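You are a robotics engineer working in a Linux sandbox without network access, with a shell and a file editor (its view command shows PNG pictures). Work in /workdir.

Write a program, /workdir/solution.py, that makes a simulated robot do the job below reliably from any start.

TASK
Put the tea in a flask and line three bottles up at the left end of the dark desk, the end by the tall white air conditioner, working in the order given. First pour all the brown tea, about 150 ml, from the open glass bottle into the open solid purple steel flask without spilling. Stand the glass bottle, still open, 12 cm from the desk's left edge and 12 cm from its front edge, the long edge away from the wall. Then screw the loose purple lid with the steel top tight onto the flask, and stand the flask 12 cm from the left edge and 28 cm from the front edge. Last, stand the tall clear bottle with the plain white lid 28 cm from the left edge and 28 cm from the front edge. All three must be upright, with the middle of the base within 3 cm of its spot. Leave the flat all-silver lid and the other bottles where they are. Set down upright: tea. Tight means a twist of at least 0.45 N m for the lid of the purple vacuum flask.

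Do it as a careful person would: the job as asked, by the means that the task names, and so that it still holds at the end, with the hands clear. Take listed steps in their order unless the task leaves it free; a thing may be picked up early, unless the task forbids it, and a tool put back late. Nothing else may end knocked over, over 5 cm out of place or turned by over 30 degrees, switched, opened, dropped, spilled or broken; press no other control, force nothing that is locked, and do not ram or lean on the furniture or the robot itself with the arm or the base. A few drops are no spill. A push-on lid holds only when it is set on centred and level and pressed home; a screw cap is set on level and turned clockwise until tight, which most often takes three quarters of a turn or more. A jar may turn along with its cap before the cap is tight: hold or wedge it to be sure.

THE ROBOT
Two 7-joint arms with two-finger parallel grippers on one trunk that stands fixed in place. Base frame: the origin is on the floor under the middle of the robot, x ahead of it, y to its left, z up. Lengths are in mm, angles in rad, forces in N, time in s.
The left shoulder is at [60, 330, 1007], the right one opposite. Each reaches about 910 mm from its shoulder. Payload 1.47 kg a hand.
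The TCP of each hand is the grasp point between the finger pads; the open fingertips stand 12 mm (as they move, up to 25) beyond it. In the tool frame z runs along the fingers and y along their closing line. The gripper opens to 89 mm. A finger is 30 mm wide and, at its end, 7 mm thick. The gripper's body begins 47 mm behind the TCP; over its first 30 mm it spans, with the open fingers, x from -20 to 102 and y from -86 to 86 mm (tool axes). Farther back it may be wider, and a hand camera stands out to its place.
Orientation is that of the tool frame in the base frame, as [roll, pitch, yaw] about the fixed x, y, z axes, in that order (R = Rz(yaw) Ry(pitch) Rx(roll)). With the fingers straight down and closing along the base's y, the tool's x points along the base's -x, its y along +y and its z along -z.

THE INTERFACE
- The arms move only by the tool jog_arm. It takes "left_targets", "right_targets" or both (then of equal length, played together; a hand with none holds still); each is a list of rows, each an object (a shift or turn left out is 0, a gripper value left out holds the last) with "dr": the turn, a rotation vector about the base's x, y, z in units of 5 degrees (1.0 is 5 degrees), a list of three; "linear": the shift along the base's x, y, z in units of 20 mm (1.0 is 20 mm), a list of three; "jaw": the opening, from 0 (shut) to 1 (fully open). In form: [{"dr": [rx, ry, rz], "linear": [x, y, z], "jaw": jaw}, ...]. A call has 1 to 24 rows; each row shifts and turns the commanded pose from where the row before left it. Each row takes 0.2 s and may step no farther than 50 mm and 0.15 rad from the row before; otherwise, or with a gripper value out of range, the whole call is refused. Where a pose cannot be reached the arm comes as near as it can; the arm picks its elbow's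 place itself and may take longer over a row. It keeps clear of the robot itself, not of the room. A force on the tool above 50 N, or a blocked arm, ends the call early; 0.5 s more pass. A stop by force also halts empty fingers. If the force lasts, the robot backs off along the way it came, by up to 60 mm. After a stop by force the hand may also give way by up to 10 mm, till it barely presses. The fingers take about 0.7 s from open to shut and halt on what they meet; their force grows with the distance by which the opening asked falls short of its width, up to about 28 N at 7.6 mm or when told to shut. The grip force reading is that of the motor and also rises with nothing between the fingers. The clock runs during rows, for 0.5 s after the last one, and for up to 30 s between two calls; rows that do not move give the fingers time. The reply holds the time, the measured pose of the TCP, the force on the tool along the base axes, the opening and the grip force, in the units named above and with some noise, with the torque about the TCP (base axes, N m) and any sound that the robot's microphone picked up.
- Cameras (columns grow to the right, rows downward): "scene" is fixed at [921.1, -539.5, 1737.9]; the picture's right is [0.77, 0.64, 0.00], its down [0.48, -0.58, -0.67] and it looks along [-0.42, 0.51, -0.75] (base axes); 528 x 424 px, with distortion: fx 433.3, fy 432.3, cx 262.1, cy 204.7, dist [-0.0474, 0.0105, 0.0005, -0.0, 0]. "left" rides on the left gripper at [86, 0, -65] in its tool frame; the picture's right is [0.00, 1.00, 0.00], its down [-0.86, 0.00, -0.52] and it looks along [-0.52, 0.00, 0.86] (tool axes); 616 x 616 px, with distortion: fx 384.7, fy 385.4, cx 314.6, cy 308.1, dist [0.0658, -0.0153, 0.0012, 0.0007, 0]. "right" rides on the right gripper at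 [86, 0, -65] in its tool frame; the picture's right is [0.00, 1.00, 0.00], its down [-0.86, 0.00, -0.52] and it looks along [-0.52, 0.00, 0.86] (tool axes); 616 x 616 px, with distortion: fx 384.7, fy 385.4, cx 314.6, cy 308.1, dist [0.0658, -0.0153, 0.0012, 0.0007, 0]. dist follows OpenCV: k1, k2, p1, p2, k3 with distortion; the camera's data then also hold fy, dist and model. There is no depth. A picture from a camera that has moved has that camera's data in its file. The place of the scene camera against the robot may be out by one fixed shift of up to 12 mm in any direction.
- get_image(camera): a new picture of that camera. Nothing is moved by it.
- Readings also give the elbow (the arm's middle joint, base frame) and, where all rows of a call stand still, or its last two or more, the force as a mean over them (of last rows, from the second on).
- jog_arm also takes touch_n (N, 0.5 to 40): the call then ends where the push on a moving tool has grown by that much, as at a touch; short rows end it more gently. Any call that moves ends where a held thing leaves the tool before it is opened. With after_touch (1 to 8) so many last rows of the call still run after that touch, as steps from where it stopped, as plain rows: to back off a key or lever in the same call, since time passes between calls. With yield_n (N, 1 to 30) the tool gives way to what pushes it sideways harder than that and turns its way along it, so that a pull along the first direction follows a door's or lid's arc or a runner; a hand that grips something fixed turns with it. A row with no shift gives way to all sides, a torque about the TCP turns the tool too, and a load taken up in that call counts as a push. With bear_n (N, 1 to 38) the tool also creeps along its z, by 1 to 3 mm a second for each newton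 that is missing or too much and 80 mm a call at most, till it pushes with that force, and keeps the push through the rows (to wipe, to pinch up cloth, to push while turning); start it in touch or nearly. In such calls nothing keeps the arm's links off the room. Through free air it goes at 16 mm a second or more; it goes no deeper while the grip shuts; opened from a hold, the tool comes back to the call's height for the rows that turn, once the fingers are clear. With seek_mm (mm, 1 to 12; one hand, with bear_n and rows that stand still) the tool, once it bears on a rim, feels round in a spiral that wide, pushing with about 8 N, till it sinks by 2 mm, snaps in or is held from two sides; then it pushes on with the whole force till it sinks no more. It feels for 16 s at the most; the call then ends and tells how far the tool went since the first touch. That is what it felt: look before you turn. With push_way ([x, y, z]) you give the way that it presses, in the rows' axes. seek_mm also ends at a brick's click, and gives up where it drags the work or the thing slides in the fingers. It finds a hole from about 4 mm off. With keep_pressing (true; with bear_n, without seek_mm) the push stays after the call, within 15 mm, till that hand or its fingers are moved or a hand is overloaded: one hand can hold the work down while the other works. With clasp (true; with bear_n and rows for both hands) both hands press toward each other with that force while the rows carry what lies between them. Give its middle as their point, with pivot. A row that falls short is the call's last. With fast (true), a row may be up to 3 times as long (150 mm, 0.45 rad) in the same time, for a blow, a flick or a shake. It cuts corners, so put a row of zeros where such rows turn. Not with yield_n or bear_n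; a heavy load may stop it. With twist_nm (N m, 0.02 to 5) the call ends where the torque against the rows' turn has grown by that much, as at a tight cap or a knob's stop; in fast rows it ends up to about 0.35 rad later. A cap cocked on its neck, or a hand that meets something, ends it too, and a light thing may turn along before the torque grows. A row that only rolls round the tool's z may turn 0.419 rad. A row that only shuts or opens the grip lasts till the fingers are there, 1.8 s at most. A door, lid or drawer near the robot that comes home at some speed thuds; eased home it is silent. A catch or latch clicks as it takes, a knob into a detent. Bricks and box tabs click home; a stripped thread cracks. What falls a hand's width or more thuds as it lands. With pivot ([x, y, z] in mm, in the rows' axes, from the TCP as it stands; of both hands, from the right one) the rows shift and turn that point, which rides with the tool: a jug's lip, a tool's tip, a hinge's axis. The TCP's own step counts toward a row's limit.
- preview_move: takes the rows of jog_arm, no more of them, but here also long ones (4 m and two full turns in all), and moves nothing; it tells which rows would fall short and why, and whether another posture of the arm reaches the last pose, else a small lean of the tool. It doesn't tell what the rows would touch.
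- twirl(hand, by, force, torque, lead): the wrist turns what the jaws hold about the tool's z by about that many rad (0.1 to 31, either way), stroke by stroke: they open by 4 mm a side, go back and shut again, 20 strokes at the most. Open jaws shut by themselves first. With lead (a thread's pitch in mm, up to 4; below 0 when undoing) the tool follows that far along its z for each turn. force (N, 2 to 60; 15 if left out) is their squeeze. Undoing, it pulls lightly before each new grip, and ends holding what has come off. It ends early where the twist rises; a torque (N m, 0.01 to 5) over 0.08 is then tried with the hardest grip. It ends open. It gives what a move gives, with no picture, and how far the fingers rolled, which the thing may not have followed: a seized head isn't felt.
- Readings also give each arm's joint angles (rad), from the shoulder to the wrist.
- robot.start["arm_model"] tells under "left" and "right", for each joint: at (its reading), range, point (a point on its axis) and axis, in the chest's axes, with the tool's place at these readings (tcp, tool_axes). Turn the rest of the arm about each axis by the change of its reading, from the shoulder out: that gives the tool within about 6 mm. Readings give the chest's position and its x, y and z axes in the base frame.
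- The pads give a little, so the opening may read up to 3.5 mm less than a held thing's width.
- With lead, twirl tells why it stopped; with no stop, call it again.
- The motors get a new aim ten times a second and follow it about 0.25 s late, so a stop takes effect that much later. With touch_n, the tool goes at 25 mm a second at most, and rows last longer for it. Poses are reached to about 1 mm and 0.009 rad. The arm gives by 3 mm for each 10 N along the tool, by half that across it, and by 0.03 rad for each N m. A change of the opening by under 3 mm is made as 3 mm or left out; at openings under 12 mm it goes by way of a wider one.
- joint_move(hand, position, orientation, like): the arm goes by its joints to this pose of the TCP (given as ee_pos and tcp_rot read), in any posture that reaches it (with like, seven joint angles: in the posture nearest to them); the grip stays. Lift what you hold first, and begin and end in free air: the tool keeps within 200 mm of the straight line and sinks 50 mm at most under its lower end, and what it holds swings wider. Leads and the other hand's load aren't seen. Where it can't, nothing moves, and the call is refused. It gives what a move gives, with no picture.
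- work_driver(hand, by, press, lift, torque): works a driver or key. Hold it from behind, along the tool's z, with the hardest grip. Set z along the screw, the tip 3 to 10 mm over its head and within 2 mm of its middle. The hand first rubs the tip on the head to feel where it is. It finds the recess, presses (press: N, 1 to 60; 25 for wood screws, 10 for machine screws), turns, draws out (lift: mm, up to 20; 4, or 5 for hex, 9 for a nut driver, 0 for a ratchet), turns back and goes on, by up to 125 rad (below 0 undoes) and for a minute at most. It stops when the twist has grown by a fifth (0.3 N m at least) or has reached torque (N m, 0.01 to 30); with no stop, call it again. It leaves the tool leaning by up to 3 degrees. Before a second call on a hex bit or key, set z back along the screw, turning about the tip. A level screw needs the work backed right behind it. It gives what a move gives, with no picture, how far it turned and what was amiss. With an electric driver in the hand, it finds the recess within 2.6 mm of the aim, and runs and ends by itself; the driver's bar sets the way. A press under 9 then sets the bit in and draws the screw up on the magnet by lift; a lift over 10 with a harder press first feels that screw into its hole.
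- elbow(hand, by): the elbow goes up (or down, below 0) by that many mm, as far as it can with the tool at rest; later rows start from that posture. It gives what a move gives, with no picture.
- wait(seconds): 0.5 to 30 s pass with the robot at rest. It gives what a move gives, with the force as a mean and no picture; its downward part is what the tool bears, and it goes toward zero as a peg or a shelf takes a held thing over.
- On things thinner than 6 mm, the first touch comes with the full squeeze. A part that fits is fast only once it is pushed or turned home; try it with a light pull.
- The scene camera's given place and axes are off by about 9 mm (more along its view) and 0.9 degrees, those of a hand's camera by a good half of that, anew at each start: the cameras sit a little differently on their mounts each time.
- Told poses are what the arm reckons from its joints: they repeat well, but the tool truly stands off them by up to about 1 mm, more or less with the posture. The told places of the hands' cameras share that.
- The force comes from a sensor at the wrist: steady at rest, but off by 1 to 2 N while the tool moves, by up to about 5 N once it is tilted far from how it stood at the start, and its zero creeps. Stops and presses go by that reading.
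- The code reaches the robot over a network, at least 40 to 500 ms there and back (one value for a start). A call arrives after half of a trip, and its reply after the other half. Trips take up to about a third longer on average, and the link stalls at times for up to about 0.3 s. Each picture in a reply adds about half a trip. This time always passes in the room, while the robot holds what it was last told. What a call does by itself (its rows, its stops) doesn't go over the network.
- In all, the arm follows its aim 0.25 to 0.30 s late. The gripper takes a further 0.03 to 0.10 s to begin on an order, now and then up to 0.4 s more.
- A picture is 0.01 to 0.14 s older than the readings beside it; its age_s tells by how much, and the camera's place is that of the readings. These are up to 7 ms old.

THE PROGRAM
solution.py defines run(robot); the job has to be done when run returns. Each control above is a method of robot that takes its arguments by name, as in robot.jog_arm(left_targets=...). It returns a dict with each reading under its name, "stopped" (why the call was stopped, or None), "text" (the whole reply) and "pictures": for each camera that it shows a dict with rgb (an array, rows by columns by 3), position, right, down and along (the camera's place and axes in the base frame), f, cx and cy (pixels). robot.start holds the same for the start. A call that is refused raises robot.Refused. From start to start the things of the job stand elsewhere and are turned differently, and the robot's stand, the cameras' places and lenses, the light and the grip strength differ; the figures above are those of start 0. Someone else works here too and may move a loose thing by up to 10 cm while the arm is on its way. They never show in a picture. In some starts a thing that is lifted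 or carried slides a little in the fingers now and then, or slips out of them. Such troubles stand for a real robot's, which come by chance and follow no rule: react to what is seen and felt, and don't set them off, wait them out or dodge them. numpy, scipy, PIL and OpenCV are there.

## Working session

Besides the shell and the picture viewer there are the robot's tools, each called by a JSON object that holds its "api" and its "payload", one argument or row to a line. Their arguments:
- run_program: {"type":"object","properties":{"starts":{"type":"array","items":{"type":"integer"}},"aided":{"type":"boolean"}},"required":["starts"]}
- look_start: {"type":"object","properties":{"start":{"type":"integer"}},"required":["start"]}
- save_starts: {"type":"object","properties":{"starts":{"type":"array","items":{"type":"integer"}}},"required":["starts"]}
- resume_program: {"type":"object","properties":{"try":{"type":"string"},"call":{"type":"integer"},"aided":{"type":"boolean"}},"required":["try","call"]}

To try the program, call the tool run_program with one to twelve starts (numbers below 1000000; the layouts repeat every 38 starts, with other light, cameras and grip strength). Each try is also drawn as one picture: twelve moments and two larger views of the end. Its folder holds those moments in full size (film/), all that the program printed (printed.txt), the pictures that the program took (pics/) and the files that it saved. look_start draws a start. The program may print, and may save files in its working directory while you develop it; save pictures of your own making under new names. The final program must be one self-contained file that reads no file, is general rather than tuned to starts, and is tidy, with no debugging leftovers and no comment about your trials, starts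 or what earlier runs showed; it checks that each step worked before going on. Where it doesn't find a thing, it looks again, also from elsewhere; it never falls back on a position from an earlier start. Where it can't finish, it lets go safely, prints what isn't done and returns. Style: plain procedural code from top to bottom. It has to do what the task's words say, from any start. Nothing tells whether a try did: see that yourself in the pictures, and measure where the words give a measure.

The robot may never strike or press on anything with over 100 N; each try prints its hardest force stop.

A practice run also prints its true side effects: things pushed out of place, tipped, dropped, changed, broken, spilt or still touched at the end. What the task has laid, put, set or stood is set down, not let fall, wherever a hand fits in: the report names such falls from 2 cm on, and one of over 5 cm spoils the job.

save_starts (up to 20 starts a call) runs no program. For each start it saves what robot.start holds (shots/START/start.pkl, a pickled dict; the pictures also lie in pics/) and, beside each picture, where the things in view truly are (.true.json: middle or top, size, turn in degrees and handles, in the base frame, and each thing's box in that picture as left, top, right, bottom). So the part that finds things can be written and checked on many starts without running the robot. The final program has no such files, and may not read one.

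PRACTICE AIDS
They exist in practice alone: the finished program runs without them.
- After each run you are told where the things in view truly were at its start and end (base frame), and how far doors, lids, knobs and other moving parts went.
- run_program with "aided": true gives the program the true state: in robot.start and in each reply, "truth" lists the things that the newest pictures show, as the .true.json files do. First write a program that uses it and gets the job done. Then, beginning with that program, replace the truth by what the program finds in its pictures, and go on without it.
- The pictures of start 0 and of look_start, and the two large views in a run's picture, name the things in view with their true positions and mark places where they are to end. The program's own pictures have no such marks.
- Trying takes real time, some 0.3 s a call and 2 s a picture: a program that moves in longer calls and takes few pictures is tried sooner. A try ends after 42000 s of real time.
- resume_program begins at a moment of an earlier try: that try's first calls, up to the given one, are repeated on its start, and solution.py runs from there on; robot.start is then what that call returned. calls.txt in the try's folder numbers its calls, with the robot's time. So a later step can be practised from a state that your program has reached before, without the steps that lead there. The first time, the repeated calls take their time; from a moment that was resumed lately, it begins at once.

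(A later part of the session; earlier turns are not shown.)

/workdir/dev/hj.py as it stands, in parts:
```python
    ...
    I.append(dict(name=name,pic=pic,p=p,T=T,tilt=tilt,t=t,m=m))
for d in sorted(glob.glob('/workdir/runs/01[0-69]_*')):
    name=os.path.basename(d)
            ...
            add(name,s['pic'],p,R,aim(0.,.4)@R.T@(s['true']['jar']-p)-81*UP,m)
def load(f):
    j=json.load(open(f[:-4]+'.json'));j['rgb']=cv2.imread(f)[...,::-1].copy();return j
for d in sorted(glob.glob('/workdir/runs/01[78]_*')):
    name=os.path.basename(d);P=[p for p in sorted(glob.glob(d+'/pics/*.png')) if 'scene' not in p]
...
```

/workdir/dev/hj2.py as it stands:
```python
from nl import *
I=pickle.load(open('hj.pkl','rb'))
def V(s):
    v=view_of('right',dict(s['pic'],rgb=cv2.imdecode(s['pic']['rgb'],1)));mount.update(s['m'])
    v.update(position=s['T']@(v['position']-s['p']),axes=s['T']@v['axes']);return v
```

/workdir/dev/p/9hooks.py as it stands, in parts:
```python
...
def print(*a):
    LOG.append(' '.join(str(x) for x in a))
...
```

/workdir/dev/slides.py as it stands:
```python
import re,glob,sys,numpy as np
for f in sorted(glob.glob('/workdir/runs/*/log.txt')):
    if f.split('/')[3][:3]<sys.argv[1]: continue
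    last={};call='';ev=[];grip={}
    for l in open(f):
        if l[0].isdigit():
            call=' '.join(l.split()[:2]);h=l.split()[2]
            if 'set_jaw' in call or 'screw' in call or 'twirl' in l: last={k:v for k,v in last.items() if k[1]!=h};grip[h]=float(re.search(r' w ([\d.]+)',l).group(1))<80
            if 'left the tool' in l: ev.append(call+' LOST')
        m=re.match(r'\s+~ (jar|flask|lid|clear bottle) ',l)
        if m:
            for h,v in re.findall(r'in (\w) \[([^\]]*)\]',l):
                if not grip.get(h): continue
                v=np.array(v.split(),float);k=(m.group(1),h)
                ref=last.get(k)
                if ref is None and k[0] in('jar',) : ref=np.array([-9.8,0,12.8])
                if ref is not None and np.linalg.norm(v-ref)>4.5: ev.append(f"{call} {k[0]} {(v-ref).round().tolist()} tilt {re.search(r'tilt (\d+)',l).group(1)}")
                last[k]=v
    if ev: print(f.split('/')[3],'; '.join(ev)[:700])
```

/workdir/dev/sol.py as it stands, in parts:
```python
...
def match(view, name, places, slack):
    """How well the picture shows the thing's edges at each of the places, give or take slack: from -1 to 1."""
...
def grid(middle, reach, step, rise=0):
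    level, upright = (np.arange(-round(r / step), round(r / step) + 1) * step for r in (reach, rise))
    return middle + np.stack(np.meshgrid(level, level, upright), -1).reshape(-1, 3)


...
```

View /workdir/dev/z.png

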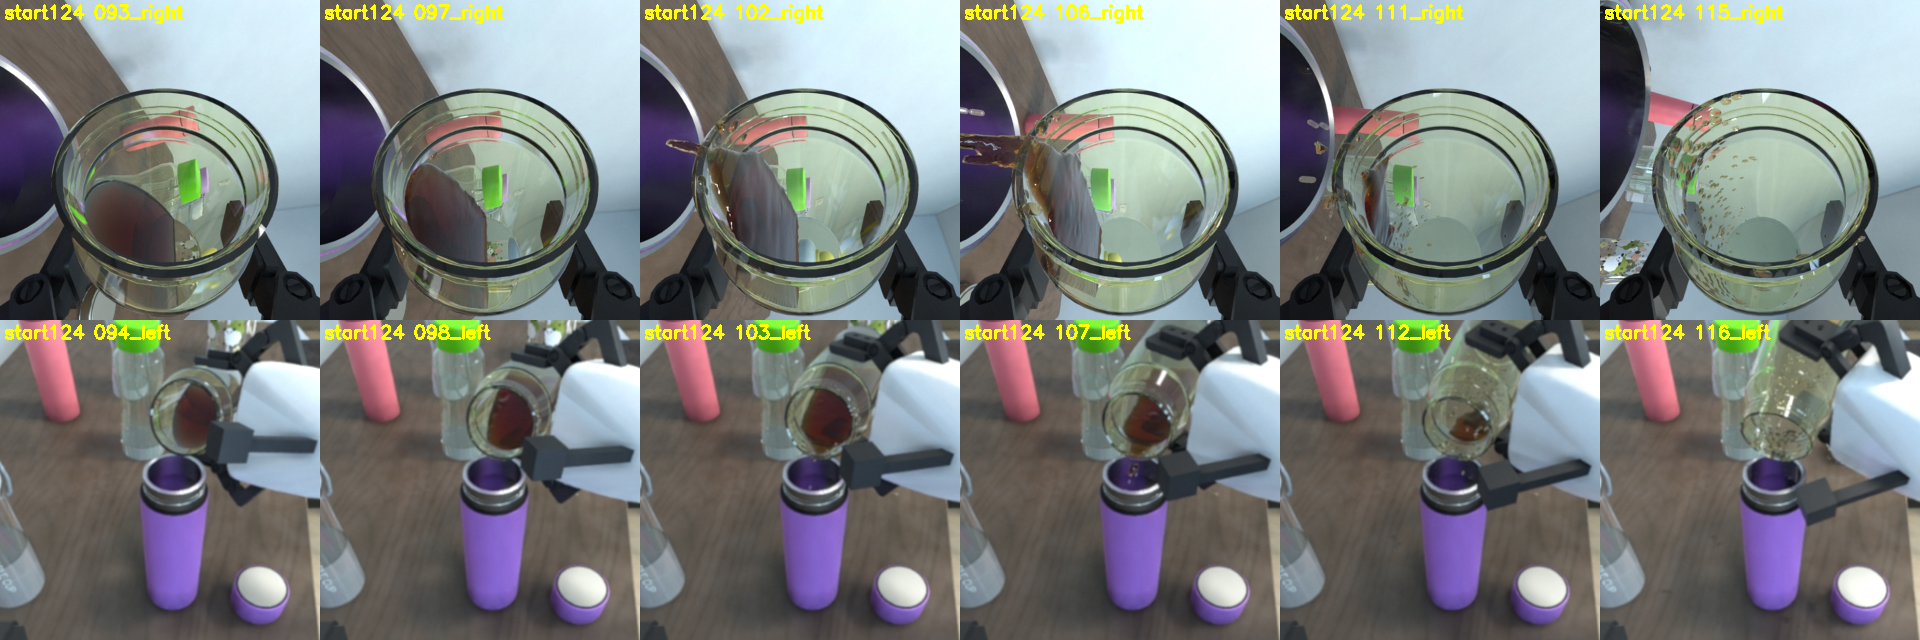

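```bash
cd /workdir; for r in 013_start24 016_start37; do grep -B4 -A3 "left the tool" runs/$r/log.txt | cut -c1-230; done; python3 dev/slides.py 010 | cut -c1-330; python3 - <<'E'
import re,glob
for f in sorted(glob.glob('/workdir/runs/01[369]_*/log.txt')):
    w=[float(m.group(1)) for l in open(f) if re.search(r'pour>(move|pause) r',l) for m in [re.search(r' w ([\d.]+)',l)]]
    if w: print(f.split('/')[3],min(w),max(w),end='; ')
E
```

```text
93 fetch_lid>pick>move l t194 [370.2, -131.6, 915.2] q [0.8, 0.3, 0.2, 1.8, -0.1, 1.0, 0.3] F [-0.5, 0.1, -0.9] w 68.4
      ~ lid [ 370. -131.  908.] tilt 0 yaw -90.0  in l [-0.5 -0.4  7.2] 
94 fetch_lid>pick>pause l t195 [370.2, -131.6, 915.2] q [0.8, 0.3, 0.2, 1.8, -0.1, 1.0, 0.3] F [-0.3, 0.1, -0.8] w 68.4
   plan left fetch_lid [-0.7] 0.4s
95 close_flask>fetch_lid>move l t198 [381.7, -75.7, 1068.7] q [0.8, 0.1, 0.1, 1.6, -0.0, 1.4, 0.2] F [-0.2, 0.1, -0.5] w 0.0 stopped in row 13 (left hand): the held thing left the tool
      ~ lid [381. -92. 896.] tilt 174 yaw 114.0  
96 put_down>let_go>set_jaw l t200 [381.8, -75.6, 1068.6] q [0.8, 0.1, 0.1, 1.6, -0.0, 1.4, 0.2] F [-0.2, 0.1, -0.3] w 88.4
      ~ lid [394. -90. 893.] tilt 180 yaw 149.0  
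111 fetch_lid>pick>pause l t204 [370.6, -129.9, 915.4] q [0.9, 0.3, 0.1, 1.8, -0.0, 1.0, 0.3] F [-0.6, 0.5, -0.1] w 68.4
   plan left fetch_lid [-1.05] 0.3s
112 close_flask>fetch_lid>move l t210 [462.6, -6.7, 1134.8] q [0.7, 0.2, 0.0, 1.3, -0.0, 1.6, -0.4] F [-0.7, 0.1, -0.7] w 68.4
      ~ lid [ 462.   -7. 1128.] tilt 0 yaw -109.0  in l [-0.   0.7  6.8] 
113 close_flask>fetch_lid>move l t212 [519.4, 106.8, 1135.1] q [0.5, 0.2, -0.1, 1.4, 0.0, 1.6, -0.6] F [-0.4, 0.3, 0.2] w 0.0 heard: thud stopped in row 9 (left hand): the held thing left the tool
      ~ lid [557. 142. 896.] tilt 180 yaw 0.0  
114 put_down>let_go>set_jaw l t214 [519.7, 107.3, 1134.8] q [0.5, 0.2, -0.1, 1.4, 0.0, 1.6, -0.6] F [-0.1, 0.5, 0.1] w 88.7
115 put_down>let_go>move l t218 [519.5, 106.5, 1225.7] q [0.5, 0.4, -0.1, 0.8, 0.0, 2.0, -0.6] F [-0.3, 0.5, 0.1] w 88.7
010_start1 70 stand>carry>move jar [-7.0, 0.0, 3.0] tilt 1; 164 stand>carry>move flask [-18.0, 8.0, 18.0] tilt 5; 164 stand>carry>move lid [-17.0, -0.0, 19.0] tilt 5
010_start2 99 close_flask>move LOST; 99 close_flask>move lid [17.0, 2.0, 100.0] tilt 0
010_start4 133 close_flask flask [1.0, 4.0, -3.0] tilt 0
010_start5 149 close_flask>move lid [0.0, 1.0, 6.0] tilt 0
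010_start7 49 serve_tea>pour>move jar [-5.0, -0.0, 4.0] tilt 82
013_start24 43 pour_tea>pick>move jar [-2.0, 0.0, 4.0] tilt 1; 70 bring>carry>move jar [-12.0, 1.0, 5.0] tilt 1; 95 close_flask>fetch_lid>move LOST
013_start26 70 bring>carry>move jar [-7.0, -0.0, 3.0] tilt 1; 150 bring>carry>move flask [-18.0, 0.0, 19.0] tilt 0; 150 bring>carry>move lid [-18.0, 0.0, 19.0] tilt 0; 196 bring>carry>move clear bottle [-17.0, -1.0, 2.0] tilt 0
015_start26 21 bring>carry>move clear bottle [-20.0, -0.0, 2.0] tilt 0; 44 bring>carry>move clear bottle [-5.0, 1.0, -0.0] tilt 0
016_start32 167 bring>carry>move flask [-18.0, 1.0, 20.0] tilt 0; 167 bring>carry>move lid [-19.0, -1.0, 19.0] tilt 0
016_start37 82 bring>carry>move jar [-6.0, 0.0, 3.0] tilt 0; 113 close_flask>fetch_lid>move LOST
016_start7 167 bring>carry>move flask [-19.0, 1.0, 18.0] tilt 0; 167 bring>carry>move lid [-18.0, -0.0, 18.0] tilt 0
019_start115 82 bring>carry>move jar [-4.0, -0.0, 3.0] tilt 1; 84 bring>carry>move jar [-4.0, 0.0, 3.0] tilt 1
013_start14 75.9 77.3; 013_start24 75.9 76.8; 013_start25 78.1 78.1; 013_start26 77.2 77.6; 013_start27 77.5 77.5; 013_start28 77.9 77.9; 013_start29 77.6 77.6; 013_start30 77.2 77.2; 016_start31 77.7 77.7; 016_start32 77.2 77.9; 016_start33 76.8 77.5; 016_start34 77.0 77.0; 016_start35 76.3 76.8; 016_start36 77.6 77.6; 016_start37 76.8 77.7; 016_start7 76.0 76.8; 019_start115 76.0 76.0; 
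```

```bash
cd /workdir/dev; python3 - <<'E'
s=open('hj.py').read()
a=s.index("for d in sorted(glob.glob('/workdir/runs/01[0-69]_*'))");b=s.index('def load')
s=s[:a]+s[b:]
s=s.replace("I=[]","I=pickle.load(open('hj.pkl','rb'))[:285]").replace("01[78]_*","022_*")
open('hjb.py','w').write(s)
E
python3 hjb.py 2>&1 | grep -v "Warn\|return {"; cat > hj9.py <<'E'
from hj2 import *
AS=np.array([8,0,-95.]);last=None;T=[]
for s in I:
    if s['name']!=last: jar=AS;last=s['name']
    v=V(s);places=grid(AS-17*UP,6,1,rise=23)
    f=lambda P:np.maximum(match(v,'dark neck',P,.7),match(v,'yellow neck',P,.7))
    sc=f(places);d=np.linalg.norm(places-jar,axis=1);b=(sc-d/500).argmax()
    if s['name']=='022_start121':
        P=grid(AS+[8,0,-30],14,1,rise=30);w=f(P)
        print('121 %.2f'%s['tilt'],places[b]-AS,'%.2f'%sc[b],'near old %.2f'%sc[d<3.1].max(),'wide',P[w.argmax()]-AS,'%.2f'%w.max())
        if sc[b]>.3: jar=places[b]
    else: jar=places[b];T.append((sc[b],d[b],s['name'],round(float(s['tilt']),1)))
print(sorted(T)[:8]);print([t for t in T if t[1]>4.5])
E
python3 hj9.py 2>&1 | grep -v "Warn\|return {" | sed 's/np.float[0-9]*//g; s/\(\.[0-9][0-9]\)[0-9]*/\1/g'
```

```text
022_start121 [-0.16  2.38  8.79  1.25  1.59 -0.26]
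022_start122 [-1.37  3.26 -6.3   0.82  0.6  -0.18]
022_start124 [-0.79 -2.01 -7.55 -0.73  3.94  2.08]
022_start125 [  2.35  -2.86 -13.31   0.24   0.45  -0.11]
022_start126 [-5.59  3.29  9.68  0.08  3.33  1.96]
022_start127 [ 5.41 -0.57  0.14 -0.28  1.76  0.26]
022_start128 [ 4.27  2.23  1.93 -0.4  -0.79 -0.09]
022_start129 [-4.98  3.09 -2.25  0.82 -0.05 -0.24]
022_start130 [-1.47 -0.59  9.11 -0.46 -1.81  3.04]
022_start153 [ 2.02  3.19  1.45  1.57  3.21 -1.03]
375
121 0.00 [ 2. -1. -2.] 0.40 near old 0.40 wide [ 3. -1. -3.] 0.40
121 0.00 [  6.  -4. -10.] 0.10 near old 0.05 wide [ 16.   0. -42.] 0.35
121 1.20 [-5.  3. -2.] 0.11 near old 0.04 wide [ 18.   0. -44.] 0.33
121 1.32 [  4.   0. -11.] 0.11 near old 0.04 wide [ 18.   0. -44.] 0.31
121 1.44 [  4.  -1. -11.] 0.12 near old 0.04 wide [ 17.   0. -43.] 0.31
121 1.56 [ 0. -4. -6.] 0.12 near old 0.06 wide [ 17.   0. -43.] 0.32
121 1.68 [  6.  -2. -31.] 0.16 near old 0.05 wide [ 18.   0. -44.] 0.32
121 1.92 [  4.  -1. -11.] 0.14 near old 0.04 wide [ 17.   0. -43.] 0.33
121 0.00 [ -4.   4. -18.] 0.13 near old 0.06 wide [ 17.   0. -43.] 0.31
[((0.29), (2.0), '010_start2', 0.0), ((0.29), (0.0), '022_start126', 1.6), ((0.29), (1.41), '010_start2', 1.9), ((0.30), (0.0), '022_start126', 0.0), ((0.30), (0.0), '022_start126', 1.4), ((0.31), (1.0), '010_start2', 2.2), ((0.31), (1.0), '018_start123', 0.0), ((0.31), (0.0), '010_start2', 1.7)]
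[((0.39), (6.16), '010_start2', 0.0), ((0.48), (6.70), '010_start7', 1.4), ((0.37), (8.66), '013_start24', 0.0), ((0.37), (6.40), '013_start28', 0.0), ((0.42), (6.48), '013_start29', 0.0), ((0.37), (4.89), '016_start36', 0.0), ((0.41), (6.08), '018_start115', 0.0), ((0.43), (5.83), '018_start117', 0.0), ((0.46), (4.58), '018_start120', 0.0), ((0.41), (12.04), '022_start129', 0.0)]
```

```bash
cd /workdir; ls; wc -l dev/p/*; cat dev/p/3job.py
```

```text
dev
pics
runs
shots
solution.py
start0
   93 dev/p/0head.py
  148 dev/p/1eye.py
  223 dev/p/1see.py
   32 dev/p/1see_aided.py
  216 dev/p/2plan.py
  421 dev/p/3job.py
   86 dev/p/9hooks.py
 1219 total
# ---------------------------------------------------------------- picking and placing

def way_down(position, yaw, pitch):
    """From over the bottles down to a grasp, the last stretch along the fingers."""
    rot = aim(yaw, pitch)
    ready = position - 90 * rot[..., 2]
    hover = above(position - 90 * heading(yaw), HOVER), aim(yaw, min(pitch + .4, .8))
    return [hover, (ready + 45 * UP, rot), (ready, rot), (position, rot)]


def way_in(name, place, yaw):
    height, short, pitch, _ = GRASP[name]
    return way_down(place + height * UP - short * heading(yaw), yaw, pitch)


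def way_to(name, place, yaw, lift):
    """Carry a thing to the place, set it down, and leave it."""
    poses = way_in(name, place, yaw)[::-1]
    return [(poses[0][0] + lift * UP, poses[0][1])] + poses


def lift_for(name, start, place):
    """Things are carried close over the desk, unless something stands near the straight way."""
    line = np.linspace(start, place, 40)
    blocked = any(np.linalg.norm(line - at[other], axis=1).min()
                  < min(SIZE[name][0] + SIZE[other][0] + 30, apart(start, at[other]) - 5) for other in standing(name))
    return OVER if blocked else 25


def holds(hand):
    return hand in held and abs(now[hand + '_gripper_width'] - GRASP[held[hand]][3]) < 5


def let_go(hand):
    """Open the fingers, draw them back and rise over the bottles."""
    position = pose(hand)[0]
    if holds(hand):   # fingers that have slid up a bottle come down first, from under its strap
        position[2] -= np.clip(position[2] - DESK - GRASP[held[hand]][0], 0, 30)
    set_jaw(hand, 1)
    held.pop(hand, None)
    hover, higher, ready, grasp = way_down(position, *facing(hand))
    if not move(hand, [grasp, ready], touch_n=15) and now['stopped']:
        move(hand, [ready], touch_n=15)
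    if ready[0][2] < DESK + 265:
        move(hand, [higher, hover])


def approach(hand, name, yaw):
    """Bring the open fingers round a thing, looking on the way. Turns back if anything has left its place."""
    planned, passed = dict(at), [pose(hand)]
    for stage, part in ((1, .3), (1, .5), (1, 1), (2, 1), (3, 1)):
        if not look(hand, name) or any(apart(at[other], planned[other]) > 12 for other in at):
            break
        (p0, r0), (p1, r1) = pose(hand), way_in(name, at[name], yaw)[stage]
        if not move(hand, [(p0 + part * (p1 - p0), turn(turn_between(r0, r1), part) @ r0)], touch_n=10):
            break
        passed.append(pose(hand))
    else:
        return True
    move(hand, passed[::-1], step=15)
    return False


def pick(hand, name, onward, ranges):
    """Take a thing and lift it a little, in a posture that suits the way onward(*numbers) too.

    Returns whether the hand holds it.
    """
    def way(yaw, *numbers):
        poses = way_in(name, at[name], yaw)
        return poses + [(poses[-1][0] + 15 * UP, poses[-1][1])] + onward(*numbers)

    for _ in range(5):
        straight = bearing(hand, at[name])
        choice = swing_to(hand, way, [(straight - 1.1, straight + 1.1)] + ranges, ignore=(name,))
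        if choice is None:
            return False
        if approach(hand, name, choice[0]):
            empty = pause(hand)
            set_jaw(hand, 0)
            held[hand] = name
            if holds(hand) and move(hand, shifted(hand, 15 * UP), step=5):
                weight = pause(hand) - empty
                if holds(hand) and (weight > 1.2 or name == 'lid'):   # the lid is too light to weigh
                    return True
            let_go(hand)
        find(hand, name)
    return False


def lower(hand, by):
    """Lower what the hand holds till it touches. Returns whether it did."""
    return not move(hand, shifted(hand, -by * UP), step=2, touch_n=4) and holds(hand)


def below(hand):
    """The place on the desk under what the hand holds."""
    return above(pose(hand)[0] + GRASP[held[hand]][1] * heading(facing(hand)[0]), 0)


def note_place(hand):
    if is_free(below(hand)[None], held[hand]):
        at[held[hand]] = below(hand)


def carry(hand, place):
    """Carry what the hand holds to the place and lower it. Returns whether it stands there, still held."""
    name = held[hand]
    height, _, pitch, _ = GRASP[name]

    def way(yaw, swivel):
        risen = above(pose(hand)[0], max(height + lift, pose(hand)[0][2] - DESK))
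        return [(risen, aim(facing(hand)[0] + swivel, pitch))] + way_to(name, place, yaw, lift)

    lift, straight = lift_for(name, below(hand), place), bearing(hand, place)
    planned = plan(hand, way, [(straight - 1.2, straight + 1.2), (-.4, .4)], swing=False)
    if planned is None:
        return False
    risen, over, (position, rot) = way(*planned[0])[:3]
    guard = {} if lift == OVER else {'touch_n': 3.5}   # a load that slides down to the desk must not be dragged
    arrived = move(hand, [risen, over, (position + 25 * UP, rot)], step=15, **guard)
    note_place(hand)
    return arrived and holds(hand) and lower(hand, 35)


def put_down(hand):
    """Stand what the hand holds at its last place, or else right below, and let go."""
    if not holds(hand):
        note_place(hand)
    elif not carry(hand, at[held[hand]]) and holds(hand):
        lower(hand, pose(hand)[0][2] - DESK - GRASP[held[hand]][0] + 10)
    let_go(hand)


def bring(hand, name, place):
    """Take a thing to a place. Returns whether it stands there, still held; if not, the hand is empty."""
    straight = bearing(hand, place)
    if hand in held or pick(hand, name, lambda yaw: way_to(name, place, yaw, lift_for(name, at[name], place)),
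                            [(straight - 1.2, straight + 1.2)]):
        if carry(hand, place):
            return True
        put_down(hand)
        find(hand, name)
    return False


def stand(hand, name, place):
    """Stand a thing on a place, see that it stands there, and draw back. The other hand is the last resort."""
    for hand in [hand] * 6 + [OTHER[hand]] * 3:
        park(OTHER[hand])
        if bring(hand, name, place):
            let_go(hand)
            find(hand, name)
        if apart(at[name], place) < 15:
            return
    raise RuntimeError(f'the {name} could not be stood in its place')


# ---------------------------------------------------------------- the tea

POURING_YAWS = [(-.4, 1.1), (.2, 1.6)]
STAGES = (1.2, 1.32, 1.44, 1.56, 1.68, 1.92, 2.16)   # tilts at which the pouring halts for a look
# The place of the jar from the TCP as it is grasped, with the jar upright and the hand heading along x.
AS_GRASPED = np.array([GRASP['jar'][1], 0., -GRASP['jar'][0]])


def pour_pose(yaw, tilt, jar=AS_GRASPED):
    """The pose that holds the jar's lip over the flask's mouth, or beside it while the tilt is small."""
    tip = turn(-heading(yaw), tilt + 0 * yaw)
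    lip = apply(tip @ turn(UP, yaw), jar + [0, 30, SIZE['jar'][1]])
    early, slid = max(0, 1.25 - tilt), max(0, (AS_GRASPED - jar)[2])
    over = above(at['flask'], SIZE['flask'][1] + 13 + 10 * early + .6 * slid)
    return over - (8 + 70 * early) * heading(yaw + np.pi / 2) - lip, tip @ aim(yaw, GRASP['jar'][2])


def way_of_pouring(yaw, spot_yaw):
    """Tip the jar over the flask and back, then take it to its spot."""
    poses = [pour_pose(yaw, tilt) for tilt in (0, .6, 1.25, 1.7, 2.15, 1.7, 1.25, .6, 0)]
    risen = above(poses[-1][0], GRASP['jar'][0] + OVER), poses[-1][1]
    return poses + [risen] + way_to('jar', on_desk(*SPOT['jar']), spot_yaw, OVER)


def inspect_jar(jar):
    """Look into the held jar, which may have slid from that place. Returns its place, and whether it holds tea."""
    position, rot = pose('right')
    view, level = take_view('right'), aim(0., GRASP['jar'][2]) @ rot.T
    view.update(position=level @ (view['position'] - position), axes=level @ view['axes'])
    places = grid(AS_GRASPED - 17 * UP, 6, 1, rise=23)
    scores = np.maximum(match(view, 'dark neck', places, .7), match(view, 'yellow neck', places, .7))
    best = (scores - np.linalg.norm(places - jar, axis=1) / 500).argmax()   # in doubt, it has not slid
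    if scores[best] > FAIR:
        jar = places[best]
    bottom = grid(jar + 10 * UP, 22, 4).T[..., None]
    brown = sample(view, 'red', *bottom) - sample(view, 'light', *bottom) > 3.5
    return jar, brown.mean() > .1


def watch_flask():
    """Have the left camera look at the flask from the side away from the jar."""
    for _ in range(3):
        expected = at['flask']
        if face('left', expected, -1.25, distance=240, height=HOVER, pitch=.35):
            watching = pose('left')[0]
            find('left', 'flask')
            if apart(at['flask'], expected) < 30 and apart(pose('left')[0], watching) < 5:
                return
    raise RuntimeError('the flask could not be kept in view')


def pour():
    """Tip the held jar over the flask, by stages, while both are seen in place. Returns whether it ran dry."""
    watch_flask()
    planned = plan('right', way_of_pouring, POURING_YAWS, ignore=('arm',), swing=False)
    if planned is None or not holds('right'):
        return False
    yaw, tilt, jar = planned[0][0], 0, inspect_jar(AS_GRASPED)[0]
    if not move('right', [pour_pose(yaw, 0, jar)], step=15):
        return False
    for end in STAGES:
        jar = inspect_jar(jar)[0]
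        if not holds('right') or (AS_GRASPED - jar)[2] > 30 or not look('left', 'flask'):
            break
        by = .02 if tilt else .1
        tipped = move('right', [pour_pose(yaw, t, jar) for t in np.arange(end, tilt + by / 2, -by)[::-1]], 15, .11)
        tilt = np.arccos(np.clip((pose('right')[1] @ aim(yaw, GRASP['jar'][2]).T)[2, 2], -1, 1))
        if not tipped:
            break
        pause('right', 1.5 if tilt > 2 else .5)
    upright = move('right', [pour_pose(yaw, t, jar) for t in np.linspace(tilt, 0, 22)[1:]], 15, .11)
    return upright and holds('right') and tilt > 2 and not inspect_jar(jar)[1]


def pour_tea():
    """Empty the jar into the flask. It stays in the right hand."""
    for _ in range(5):
        if not pick('right', 'jar', way_of_pouring, POURING_YAWS):
            break
        if pour():
            return
        put_down('right')
        park('left')
        find('right', 'jar')
    raise RuntimeError('the jar could not be emptied')


# ---------------------------------------------------------------- the lid

def work_place():
    """The place near the desk's front edge, nearest to the flask, over which the left hand can stand upright."""
    line = [on_desk(130, from_left) for from_left in range(240, 800, 5)]
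    return min(line, key=lambda place: (max(apart(place, shoulder('left')), 555), apart(place, at['flask'])))


def turn_lid_over():
    """The right hand takes the upturned lid, and the left one takes it over by its top. Returns whether it has it."""
    meeting, across = above(on_desk(130, 400), 320), heading(np.pi / 2)

    def giving(roll):
        return [(meeting - gap * across, turn(across, roll) @ aim(np.pi / 2, 0)) for gap in (0, 130)]

    def taking(side):
        rot = turn(across, given[0] + np.sign(side) * np.pi / 2) @ aim(-np.pi / 2, 0)
        return [(meeting + gap * across, rot) for gap in (130, 14)]

    park('left')
    if not pick('right', 'lid', lambda: [], []):
        return False
    if not move('right', way_in('lid', at['lid'], facing('right')[0])[2::-1]):
        return False
    given = swing_to('right', giving, [(-.8, .8)])
    if given is None or not holds('right'):
        return False
    taken = swing_to('left', taking, [(-1, 1)], ignore=('arm',))
    if taken is None:
        return False
    if not move('left', taking(*taken)[1:], touch_n=8) or not holds('right'):
        move('left', taking(*taken)[:1])
        return False
    set_jaw('left', 0)
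    held['left'] = held.pop('right')
    set_jaw('right', 1)
    move('right', giving(*given)[1:])
    park('right')
    return holds('left')


def fetch_lid(place):
    """Take the lid in the left hand and wait with it beside the work place. Returns whether it is there."""
    def way(yaw):
        clear = above(at['lid'] - 60 * heading(bearing('left', at['lid'])), 120)
        waiting = above(place + 100 * desk['back'] - 200 * desk['right'], 260)
        return [(position, aim(yaw, np.pi / 2)) for position in (
            clear, above(place, 260), waiting, above(place - 60 * heading(yaw), 264), above(place, 255))]

    yaws = [(bearing('left', place) - 1.4, bearing('left', place) + 1.4)]
    park('right')
    face('left', at['lid'], bearing('left', at['lid']))
    find('left', 'lid')
    upright = match(take_view('left'), 'steel top', at['lid'][None], 1)[0] > 0
    if upright and pick('left', 'lid', way, yaws):
        planned = plan('left', way, yaws, swing=False)
        return planned is not None and move('left', way(*planned[0])[:3], step=15) and holds('left')
    if not upright and turn_lid_over():
        return swing_to('left', lambda yaw: way(yaw)[2:], yaws) is not None and holds('left')
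    if not held and apart(at['lid'], at['flask']) < 130:
        stand('right', 'flask', on_desk(230, 330))   # make room for the hand
    elif not held:
        stand('right' if upright else 'left', 'lid', on_desk(100, 330))   # bring it within the other hand's reach
    return False


def seat_lid():
    """Set the held lid on the held flask. Returns whether it went down over the neck."""
    rot = aim(facing('left')[0], np.pi / 2)
    if not move('left', [(above(at['flask'] - 60 * rot[:, 0], 264), rot)], step=15):
        return False
    view = take_view('left')
    lid, score = locate(view, 'steel top', pose('left')[0] - 30 * UP, 6, rise=10)
    if score < FAINT or not track(view, 'flask', 10):
        return False
    grip = pose('left')[0] - lid

    def seated():
        return holds('left') and (pose('left')[0] - grip)[2] < DESK + SIZE['flask'][1] - 6

    if move('left', [(above(at['flask'], 225) + grip, rot)], step=15) and lower('left', 44) and not seated():
        now.update(robot.jog_arm(left_targets=[{}] * 3, bear_n=8, seek_mm=4))
    if not seated():
        return False
    set_jaw('left', .95)
    return move('left', shifted('left', (GRASP['lid'][0] - grip[2]) * UP), step=5, touch_n=10)


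def screw_lid():
    """Turn the seated lid clockwise. Returns whether it ran down its thread and then took the full twist."""
    rolled = 0
    for _ in range(5):
        now.update(robot.twirl(hand='left', by=6., force=25, torque=.6, lead=4))
        rolled += now['fingers rolled']
        if 'rose to the torque' in now['text']:
            if rolled > 3:
                return True
            now.update(robot.twirl(hand='left', by=-rolled - 1, force=25, lead=-4))   # it sits askew
            return False
    raise RuntimeError('the lid does not get tight')


def close_flask():
    """The right hand holds the flask on the desk while the left one screws the lid on."""
    place = work_place()
    for _ in range(8):
        if 'left' in held and not holds('left'):
            put_down('left')
            park('left')
            if 'right' in held:
                let_go('right')
        if 'left' not in held and not fetch_lid(place):
            for hand in sorted(held):
                put_down(hand)
            continue
        if 'right' not in held and not bring('right', 'flask', place):
            continue
        if seat_lid() and screw_lid():
            break
        set_jaw('left', 0)
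        if not move('left', [(above(pose('left')[0], 264), pose('left')[1])], step=5, touch_n=8) and holds('left'):
            raise RuntimeError('the lid is stuck askew')
    else:
        raise RuntimeError('the lid could not be put on')
    at['closed flask'] = at.pop('flask')
    del at['lid']
    held['right'] = 'closed flask'
    let_go('left')
    closed = look('left', 'closed flask')
    park('left')
    let_go('right')
    if not closed:
        find('right', 'closed flask')


# ---------------------------------------------------------------- the job

def check_spots():
    """See that all three still stand on their spots, and put back any that does not."""
    for name in SPOT:
        park('right')
        face('left', at[name], bearing('left', at[name]))
        find('left', name)
        if apart(at[name], on_desk(*SPOT[name])) > 18:
            stand('left', name, on_desk(*SPOT[name]))


def run(given_robot):
    global robot
    robot = given_robot
    for state in (at, desk, held):
        state.clear()
    mount.update(left=np.zeros(6), right=np.zeros(6))
    now.update(robot.start)
    to_do = ['pour the tea', 'stand the glass bottle', 'close the flask', 'stand the flask', 'stand the clear bottle',
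             'check the three spots']
    try:
        survey()
        park('left')
        pour_tea()
        to_do.pop(0)
        stand('right', 'jar', on_desk(*SPOT['jar']))
        to_do.pop(0)
        close_flask()
        to_do.pop(0)
        stand('left', 'closed flask', on_desk(*SPOT['closed flask']))
        to_do.pop(0)
        stand('right', 'clear bottle', on_desk(*SPOT['clear bottle']))
        to_do.pop(0)
        check_spots()
    except (RuntimeError, robot.Refused) as trouble:
        print(f'Not done: {", ".join(to_do)}. Reason: {trouble}.')
        for hand in sorted(held):
            put_down(hand)
    for hand in SIDE:
        park(hand)
```

```bash
cd /workdir; cat dev/p/0head.py dev/p/2plan.py
```

```text
"""Pour the tea into the flask, close the flask, and line three bottles up at the desk's left end.

Lengths are in mm and angles in rad. A pose is a pair (position, rotation matrix) in the base frame.
The place of a thing is the middle of its base.
"""
import cv2
import numpy as np
from scipy.optimize import least_squares
from scipy.spatial.transform import Rotation

UP = np.array([0., 0., 1.])
DESK = 875.       # height of the desk top
HOVER = 330.      # height over the desk at which a hand passes over every bottle
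OVER = 240.       # height at which a carried thing passes over every bottle
OTHER = {'left': 'right', 'right': 'left'}
SIDE = {'left': 1, 'right': -1}

# Radius and height of the things.
SIZE = {'jar': (39, 162), 'flask': (35, 204), 'lid': (35, 36), 'closed flask': (35, 220),
        'clear bottle': (48, 228), 'green bottle': (42, 219)}
# How a thing is held: height of the TCP, how far it stays short of the axis, downward pitch of the fingers,
# and the width between them.
GRASP = {'jar': (95, 8, .4, 77), 'flask': (75, 8, .17, 68), 'lid': (25, 0, np.pi / 2, 68),
         'closed flask': (194, 3, .85, 68), 'clear bottle': (78, 7, .1, 77)}
# Distances of the spots from the desk's front edge and left edge.
SPOT = {'jar': (120, 120), 'closed flask': (280, 120), 'clear bottle': (280, 280)}

robot = None
random = np.random.default_rng(0)
now = {}          # the latest readings
at = {}           # where each thing stands
desk = {}         # the desk's front left corner, and the directions 'back' and 'right' along its edges
held = {}         # what each hand holds
mount = {}        # how each hand's camera is shifted and turned from its given place


# ---------------------------------------------------------------- geometry

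def turn(axis, angle):
    return Rotation.from_rotvec(np.asarray(axis, float) * np.asarray(angle, float)[..., None]).as_matrix()


def turn_between(a, b):
    return Rotation.from_matrix(b @ np.swapaxes(a, -1, -2)).as_rotvec()


def apply(matrix, vector):
    return (matrix @ np.asarray(vector, float)[..., None])[..., 0]


def heading(yaw):
    return np.stack([np.cos(yaw), np.sin(yaw), np.zeros_like(yaw)], -1)


def aim(yaw, pitch):
    """Tool axes with the fingers along the heading, pitched down, closing level, the camera on top."""
    return turn(UP, yaw) @ turn([0, 1, 0], pitch) @ np.array([[0, 0, 1.], [0, -1, 0], [1, 0, 0]])


def above(point, height):
    return point * [1, 1, 0] + (DESK + height) * UP


def apart(a, b):
    return np.linalg.norm((a - b)[:2])


def shoulder(hand):
    return np.array([60., 330. * SIDE[hand], 1007.])


def bearing(hand, point):
    x, y, _ = point - shoulder(hand)
    return np.arctan2(y, x)


def standing(*but):
    """The names of the things that no hand holds."""
    return [name for name in at if name not in but and name not in held.values()]


def is_free(places, name):
    """Whether there is room for the thing at each of the places."""
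    free = np.ones(len(places), bool)
    for other in standing(name):
        free &= np.linalg.norm(places - at[other], axis=1) > 64
    return free


def on_desk(from_front, from_left):
    return desk['corner'] + from_front * desk['back'] + from_left * desk['right']


# ---------------------------------------------------------------- planning

# Balls (x, y, z, radius in tool axes) that cover the load, the fingers, the camera and the body of a hand.
HAND_BALLS = np.array([
    (0, 0, 7, 38), (0, 53, 5, 15), (0, -53, 5, 15), (0, 58, -25, 15), (0, -58, -25, 15), (0, 72, -55, 16),
    (0, -72, -55, 16), (92, 0, -73, 19), (0, 25, -70, 28), (0, -25, -70, 28), (0, 15, -115, 38), (0, -15, -115, 38),
    (-45, 0, -80, 18), (-45, 0, -103, 18), (0, 0, -165, 42), (0, 0, -210, 48), (0, 0, -250, 52)], float)
RADII = np.r_[HAND_BALLS[:, 3], 55, 55, 50, 45, 50, 55, 65, 58, 58, 55]


def forward(hand, joints):
    """For a batch of postures: the TCP, the tool axes, and a point on and the axis of each joint."""
    model = robot.start['arm_model'][hand]
    rot = np.tile(np.array(now['chest axes']).T, (len(joints), 1, 1))
    shift = np.array(now['chest position'])
    points, axes = [], []
    for i, (point, axis) in enumerate(zip(np.array(model['point']), np.array(model['axis']))):
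        axis = axis / np.linalg.norm(axis)
        points.append(rot @ point + shift)
        axes.append(rot @ axis)
        cross = np.cross(np.eye(3), axis)
        angle = (joints[:, i] - model['at'][i])[:, None, None]
        rot = rot @ (np.eye(3) + np.sin(angle) * cross + (1 - np.cos(angle)) * (cross @ cross))
        shift = points[-1] - rot @ point
    return rot @ model['tcp'] + shift, rot @ np.array(model['tool_axes']).T, np.stack(points, 1), np.stack(axes, 1)


def follow(hand, joints, position, rot, damping=1e-4):
    """The least joint motion toward a pose, as the arm itself makes it, and how far off the pose was."""
    tcp, tool, points, axes = forward(hand, joints)
    error = np.c_[(position - tcp) / 300, turn_between(tool, rot)]
    jac = np.concatenate([np.cross(axes, tcp[:, None] - points) / 300, axes], 2)
    step = apply(jac, np.linalg.solve(jac.transpose(0, 2, 1) @ jac + damping * np.eye(6), error[..., None])[..., 0])
    return joints + step / np.maximum(1, 2 * np.abs(step).max(1))[:, None], 300 * np.linalg.norm(error, axis=1)


def balls(hand, joints):
    """Middles of the balls that cover the hand and the arm; their sizes are RADII."""
    tcp, tool, points, axes = forward(hand, joints)
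    elbow, wrist, forearm, hinge = points[:, 3], points[:, 4], axes[:, 4], axes[:, 5]
    forearm = forearm * np.sign(((wrist - elbow) * forearm).sum(1))[:, None]
    arm = [wrist + 25 * hinge, wrist - 55 * hinge, wrist - 80 * forearm - 55 * hinge,
           wrist - 140 * forearm - 45 * hinge, wrist - 190 * forearm, wrist - 260 * forearm,
           elbow, elbow + 50 * axes[:, 3], elbow - 50 * axes[:, 3], (elbow + points[:, 0]) / 2]
    return np.concatenate([tcp[:, None] + HAND_BALLS[:, :3] @ tool.transpose(0, 2, 1), np.stack(arm, 1)], 1)


def obstacles(hand, ignore):
    """Rows of x, y, lowest z, highest z, radius, padding: the things, the mast, the arms' feet, the other arm."""
    rows = [(*at[name][:2], 0, DESK + SIZE[name][1], SIZE[name][0], 0) for name in standing(*ignore)]
    if not desk:
        rows.append((2380, 0, 0, DESK + 250, 2000, 0))   # till it is surveyed, bottles may stand anywhere on the desk
    rows += [(0, 0, 0, 2000, 35, 0)] + [(*shoulder(h)[:2], 0, 1050, 60, 0) for h in SIDE]
    if 'arm' not in ignore:
        rows += [(*ball, ball[2], 0, radius + 10)
                 for ball, radius in zip(balls(OTHER[hand], posture(OTHER[hand])[None])[0], RADII)]
    return np.array(rows)


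def room(hand, joints, around):
    """The least margin of each posture: to obstacles, to the desk, to the joint limits and to full stretch."""
    low, high = np.array(robot.start['arm_model'][hand]['range']).T
    ball = balls(hand, joints)
    x, y, z = ball.transpose(2, 0, 1)[..., None]
    beside = np.maximum(np.hypot(x - around[:, 0], y - around[:, 1]) - around[:, 4], 0)
    over = np.maximum(np.maximum(around[:, 2] - z, z - around[:, 3]), 0)
    gap = (np.hypot(beside, over) - around[:, 5] - RADII[:, None]).min((1, 2))
    before_desk = np.maximum((desk['corner'] - ball) @ desk['back'], 0) if desk else 0
    to_desk = (np.hypot(np.maximum(ball[..., 2] - DESK, 0), before_desk) - RADII)[:, 7:].min(1)
    to_limit = 100 * np.minimum(joints - low, high - joints).min(1)
    return np.min([gap, to_desk, to_limit, 100 * (joints[:, 3] - .5)], 0)


def rehearse(hand, first, poses, ignore, swing):
    """Play the arm through a batch of ways, each from its first posture.

    Returns those postures, a cost that grows as the margins shrink, and which of the ways are safe.
    """
    low, high = np.array(robot.start['arm_model'][hand]['range']).T
    cost, safe = np.zeros(len(first)), np.ones(len(first), bool)

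    def judge(joints, around, least, miss=0):
        margin = np.where(miss < 8, room(hand, joints, around), -1)
        cost[safe] += np.exp(-np.maximum(margin, 0) / 12)
        safe[safe] = margin > least
        cost[~safe] += 2

    if swing:
        for _ in range(20):
            first, miss = follow(hand, first, *poses[0], damping=1e-3)
            first = np.clip(first, low + .15, high - .15)
        cost += .03 * np.linalg.norm(first - posture(hand), axis=1)
        around = obstacles(hand, ())
        for part in np.linspace(1, .1, 10):
            if safe.any():
                judge(posture(hand) + part * (first[safe] - posture(hand)), around, 10, miss[safe])
    joints, around = first.copy(), obstacles(hand, ignore)
    for (p0, r0), (p1, r1) in zip(poses, poses[1:]):
        spin = turn_between(r0, r1)
        steps = int(max(np.linalg.norm(p1 - p0, axis=1).mean() / 25, np.linalg.norm(spin, axis=1).mean() / .1)) + 1
        for part in np.arange(1, steps + 1) / steps:
            if safe.any():
                target = p0[safe] + part * (p1 - p0)[safe], turn(spin[safe], part) @ r0[safe]
                after, miss = follow(hand, follow(hand, joints[safe], *target)[0], *target)
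                cost[safe] += ((after - joints[safe]) ** 2).sum(1)
                joints[safe] = after
                judge(after, around, 3, miss)
    return first, cost, safe


def plan(hand, way, ranges, ignore=(), swing=True):
    """Choose the numbers, within their ranges, for which way(*numbers) leaves the arm the most room.

    With swing, the arm may take any posture at the way's first pose; else it goes on from the one it has.
    Returns the numbers and that first posture, or None if there is no safe choice.
    """
    count = (400 if swing else 60) * len(ranges)
    low, high = np.array(ranges, float).T
    choices, first = random.uniform(low, high, (count, len(ranges))), np.tile(posture(hand), (count, 1))
    if swing:
        first[count // 4:] = random.uniform([-1.8, -1.2, -1.8, 1, -3, -1.5, -3], [1.8, 1.2, 1.8, 2.8, 3, 2.5, 3],
                                            first[count // 4:].shape)
    best = None
    for spread in (.15, .07, 0):
        poses = [(np.broadcast_to(p, (len(first), 3)), np.broadcast_to(r, (len(first), 3, 3)))
                 for p, r in ([] if swing else [pose(hand)]) + way(*choices.T)]
        first, cost, safe = rehearse(hand, first, poses, ignore, swing)
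        order = np.lexsort((cost, ~safe))
        if safe.any():
            best = choices[order[0]], first[order[0]]
        parents = np.resize(order[:count // 30], count // 3)
        scatter = spread * (np.arange(len(parents)) > 0)[:, None]
        choices = np.clip(random.normal(choices[parents], scatter * (high - low)), low, high)
        first = random.normal(first[parents], 2.5 * scatter * swing)
    return best


# ---------------------------------------------------------------- moving

def pose(hand):
    return np.array(now[hand + '_ee_pos']), Rotation.from_euler('xyz', now[hand + '_tcp_rot']).as_matrix()


def facing(hand):
    """The yaw and the pitch of a hand whose fingers close level."""
    rot = pose(hand)[1]
    return np.arctan2(rot[0, 1], -rot[1, 1]), np.arctan2(-rot[2, 2], rot[2, 0])


def posture(hand):
    return np.array(now[hand + '_joint angles'])


def move(hand, poses, step=25, spin=.1, **options):
    """Go through the poses on straight lines. Returns whether the hand got to the last one."""
    position, rot = pose(hand)
    rows = []
    for next_position, next_rot in poses:
        shift, rotation = next_position - position, turn_between(rot, next_rot)
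        count = int(max(np.linalg.norm(shift) / step, np.linalg.norm(rotation) / spin)) + 1
        rows += [{'linear': (shift / count / 20).tolist(), 'dr': (np.degrees(rotation) / count / 5).tolist()}] * count
        position, rot = next_position, next_rot
    for i in range(0, len(rows), 24):
        now.update(robot.jog_arm(**{hand + '_targets': rows[i:i + 24]}, **options))
        if now['stopped']:
            return False
    return np.linalg.norm(pose(hand)[0] - position) < 5 and np.linalg.norm(turn_between(pose(hand)[1], rot)) < .05


def shifted(hand, by):
    position, rot = pose(hand)
    return [(position + by, rot)]


def swing_to(hand, way, ranges, ignore=()):
    """Plan a way, and go to its first pose in the posture that suits the rest. Returns the numbers chosen."""
    for _ in range(3):
        planned = plan(hand, way, ranges, ignore)
        if planned is None:
            continue
        choice, joints = planned
        position, rot = way(*choice)[0]
        try:
            now.update(robot.joint_move(hand=hand, position=position.tolist(), like=joints.tolist(),
                                        orientation=Rotation.from_matrix(rot).as_euler('xyz').tolist()))
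        except robot.Refused:
            continue
        if np.abs(posture(hand) - joints).max() < .3 and move(hand, [(position, rot)]):
            return choice
    return None


def set_jaw(hand, opening):
    now.update(robot.jog_arm(**{hand + '_targets': [{'jaw': opening}]}))


def pause(hand, seconds=.6):
    """Rest for a moment. Returns the mean downward load on the hand."""
    now.update(robot.wait(seconds=seconds))
    return -now[hand + '_force'][2]


def park(hand):
    """Take an empty hand out of the way. If that fails, the other hand's plans go round it."""
    aside = above(shoulder(hand) + [280, 200 * SIDE[hand], 0], 430)
    if hand not in held and apart(pose(hand)[0], aside) > 10:
        swing_to(hand, lambda yaw, pitch: [(aside, aim(yaw, pitch))], [(-.4, .4), (1.1, 1.6)])


def face(hand, point, about, distance=120, height=380, pitch=.75):
    """Bring a hand's camera to face a point on the desk, at about that yaw. Returns whether it got there."""
    def way(yaw):
        return [(above(point - distance * heading(yaw), height), aim(yaw, pitch))]
    return any(swing_to(hand, way, [(about - by, about + by)]) is not None for by in (.15, .5))
```

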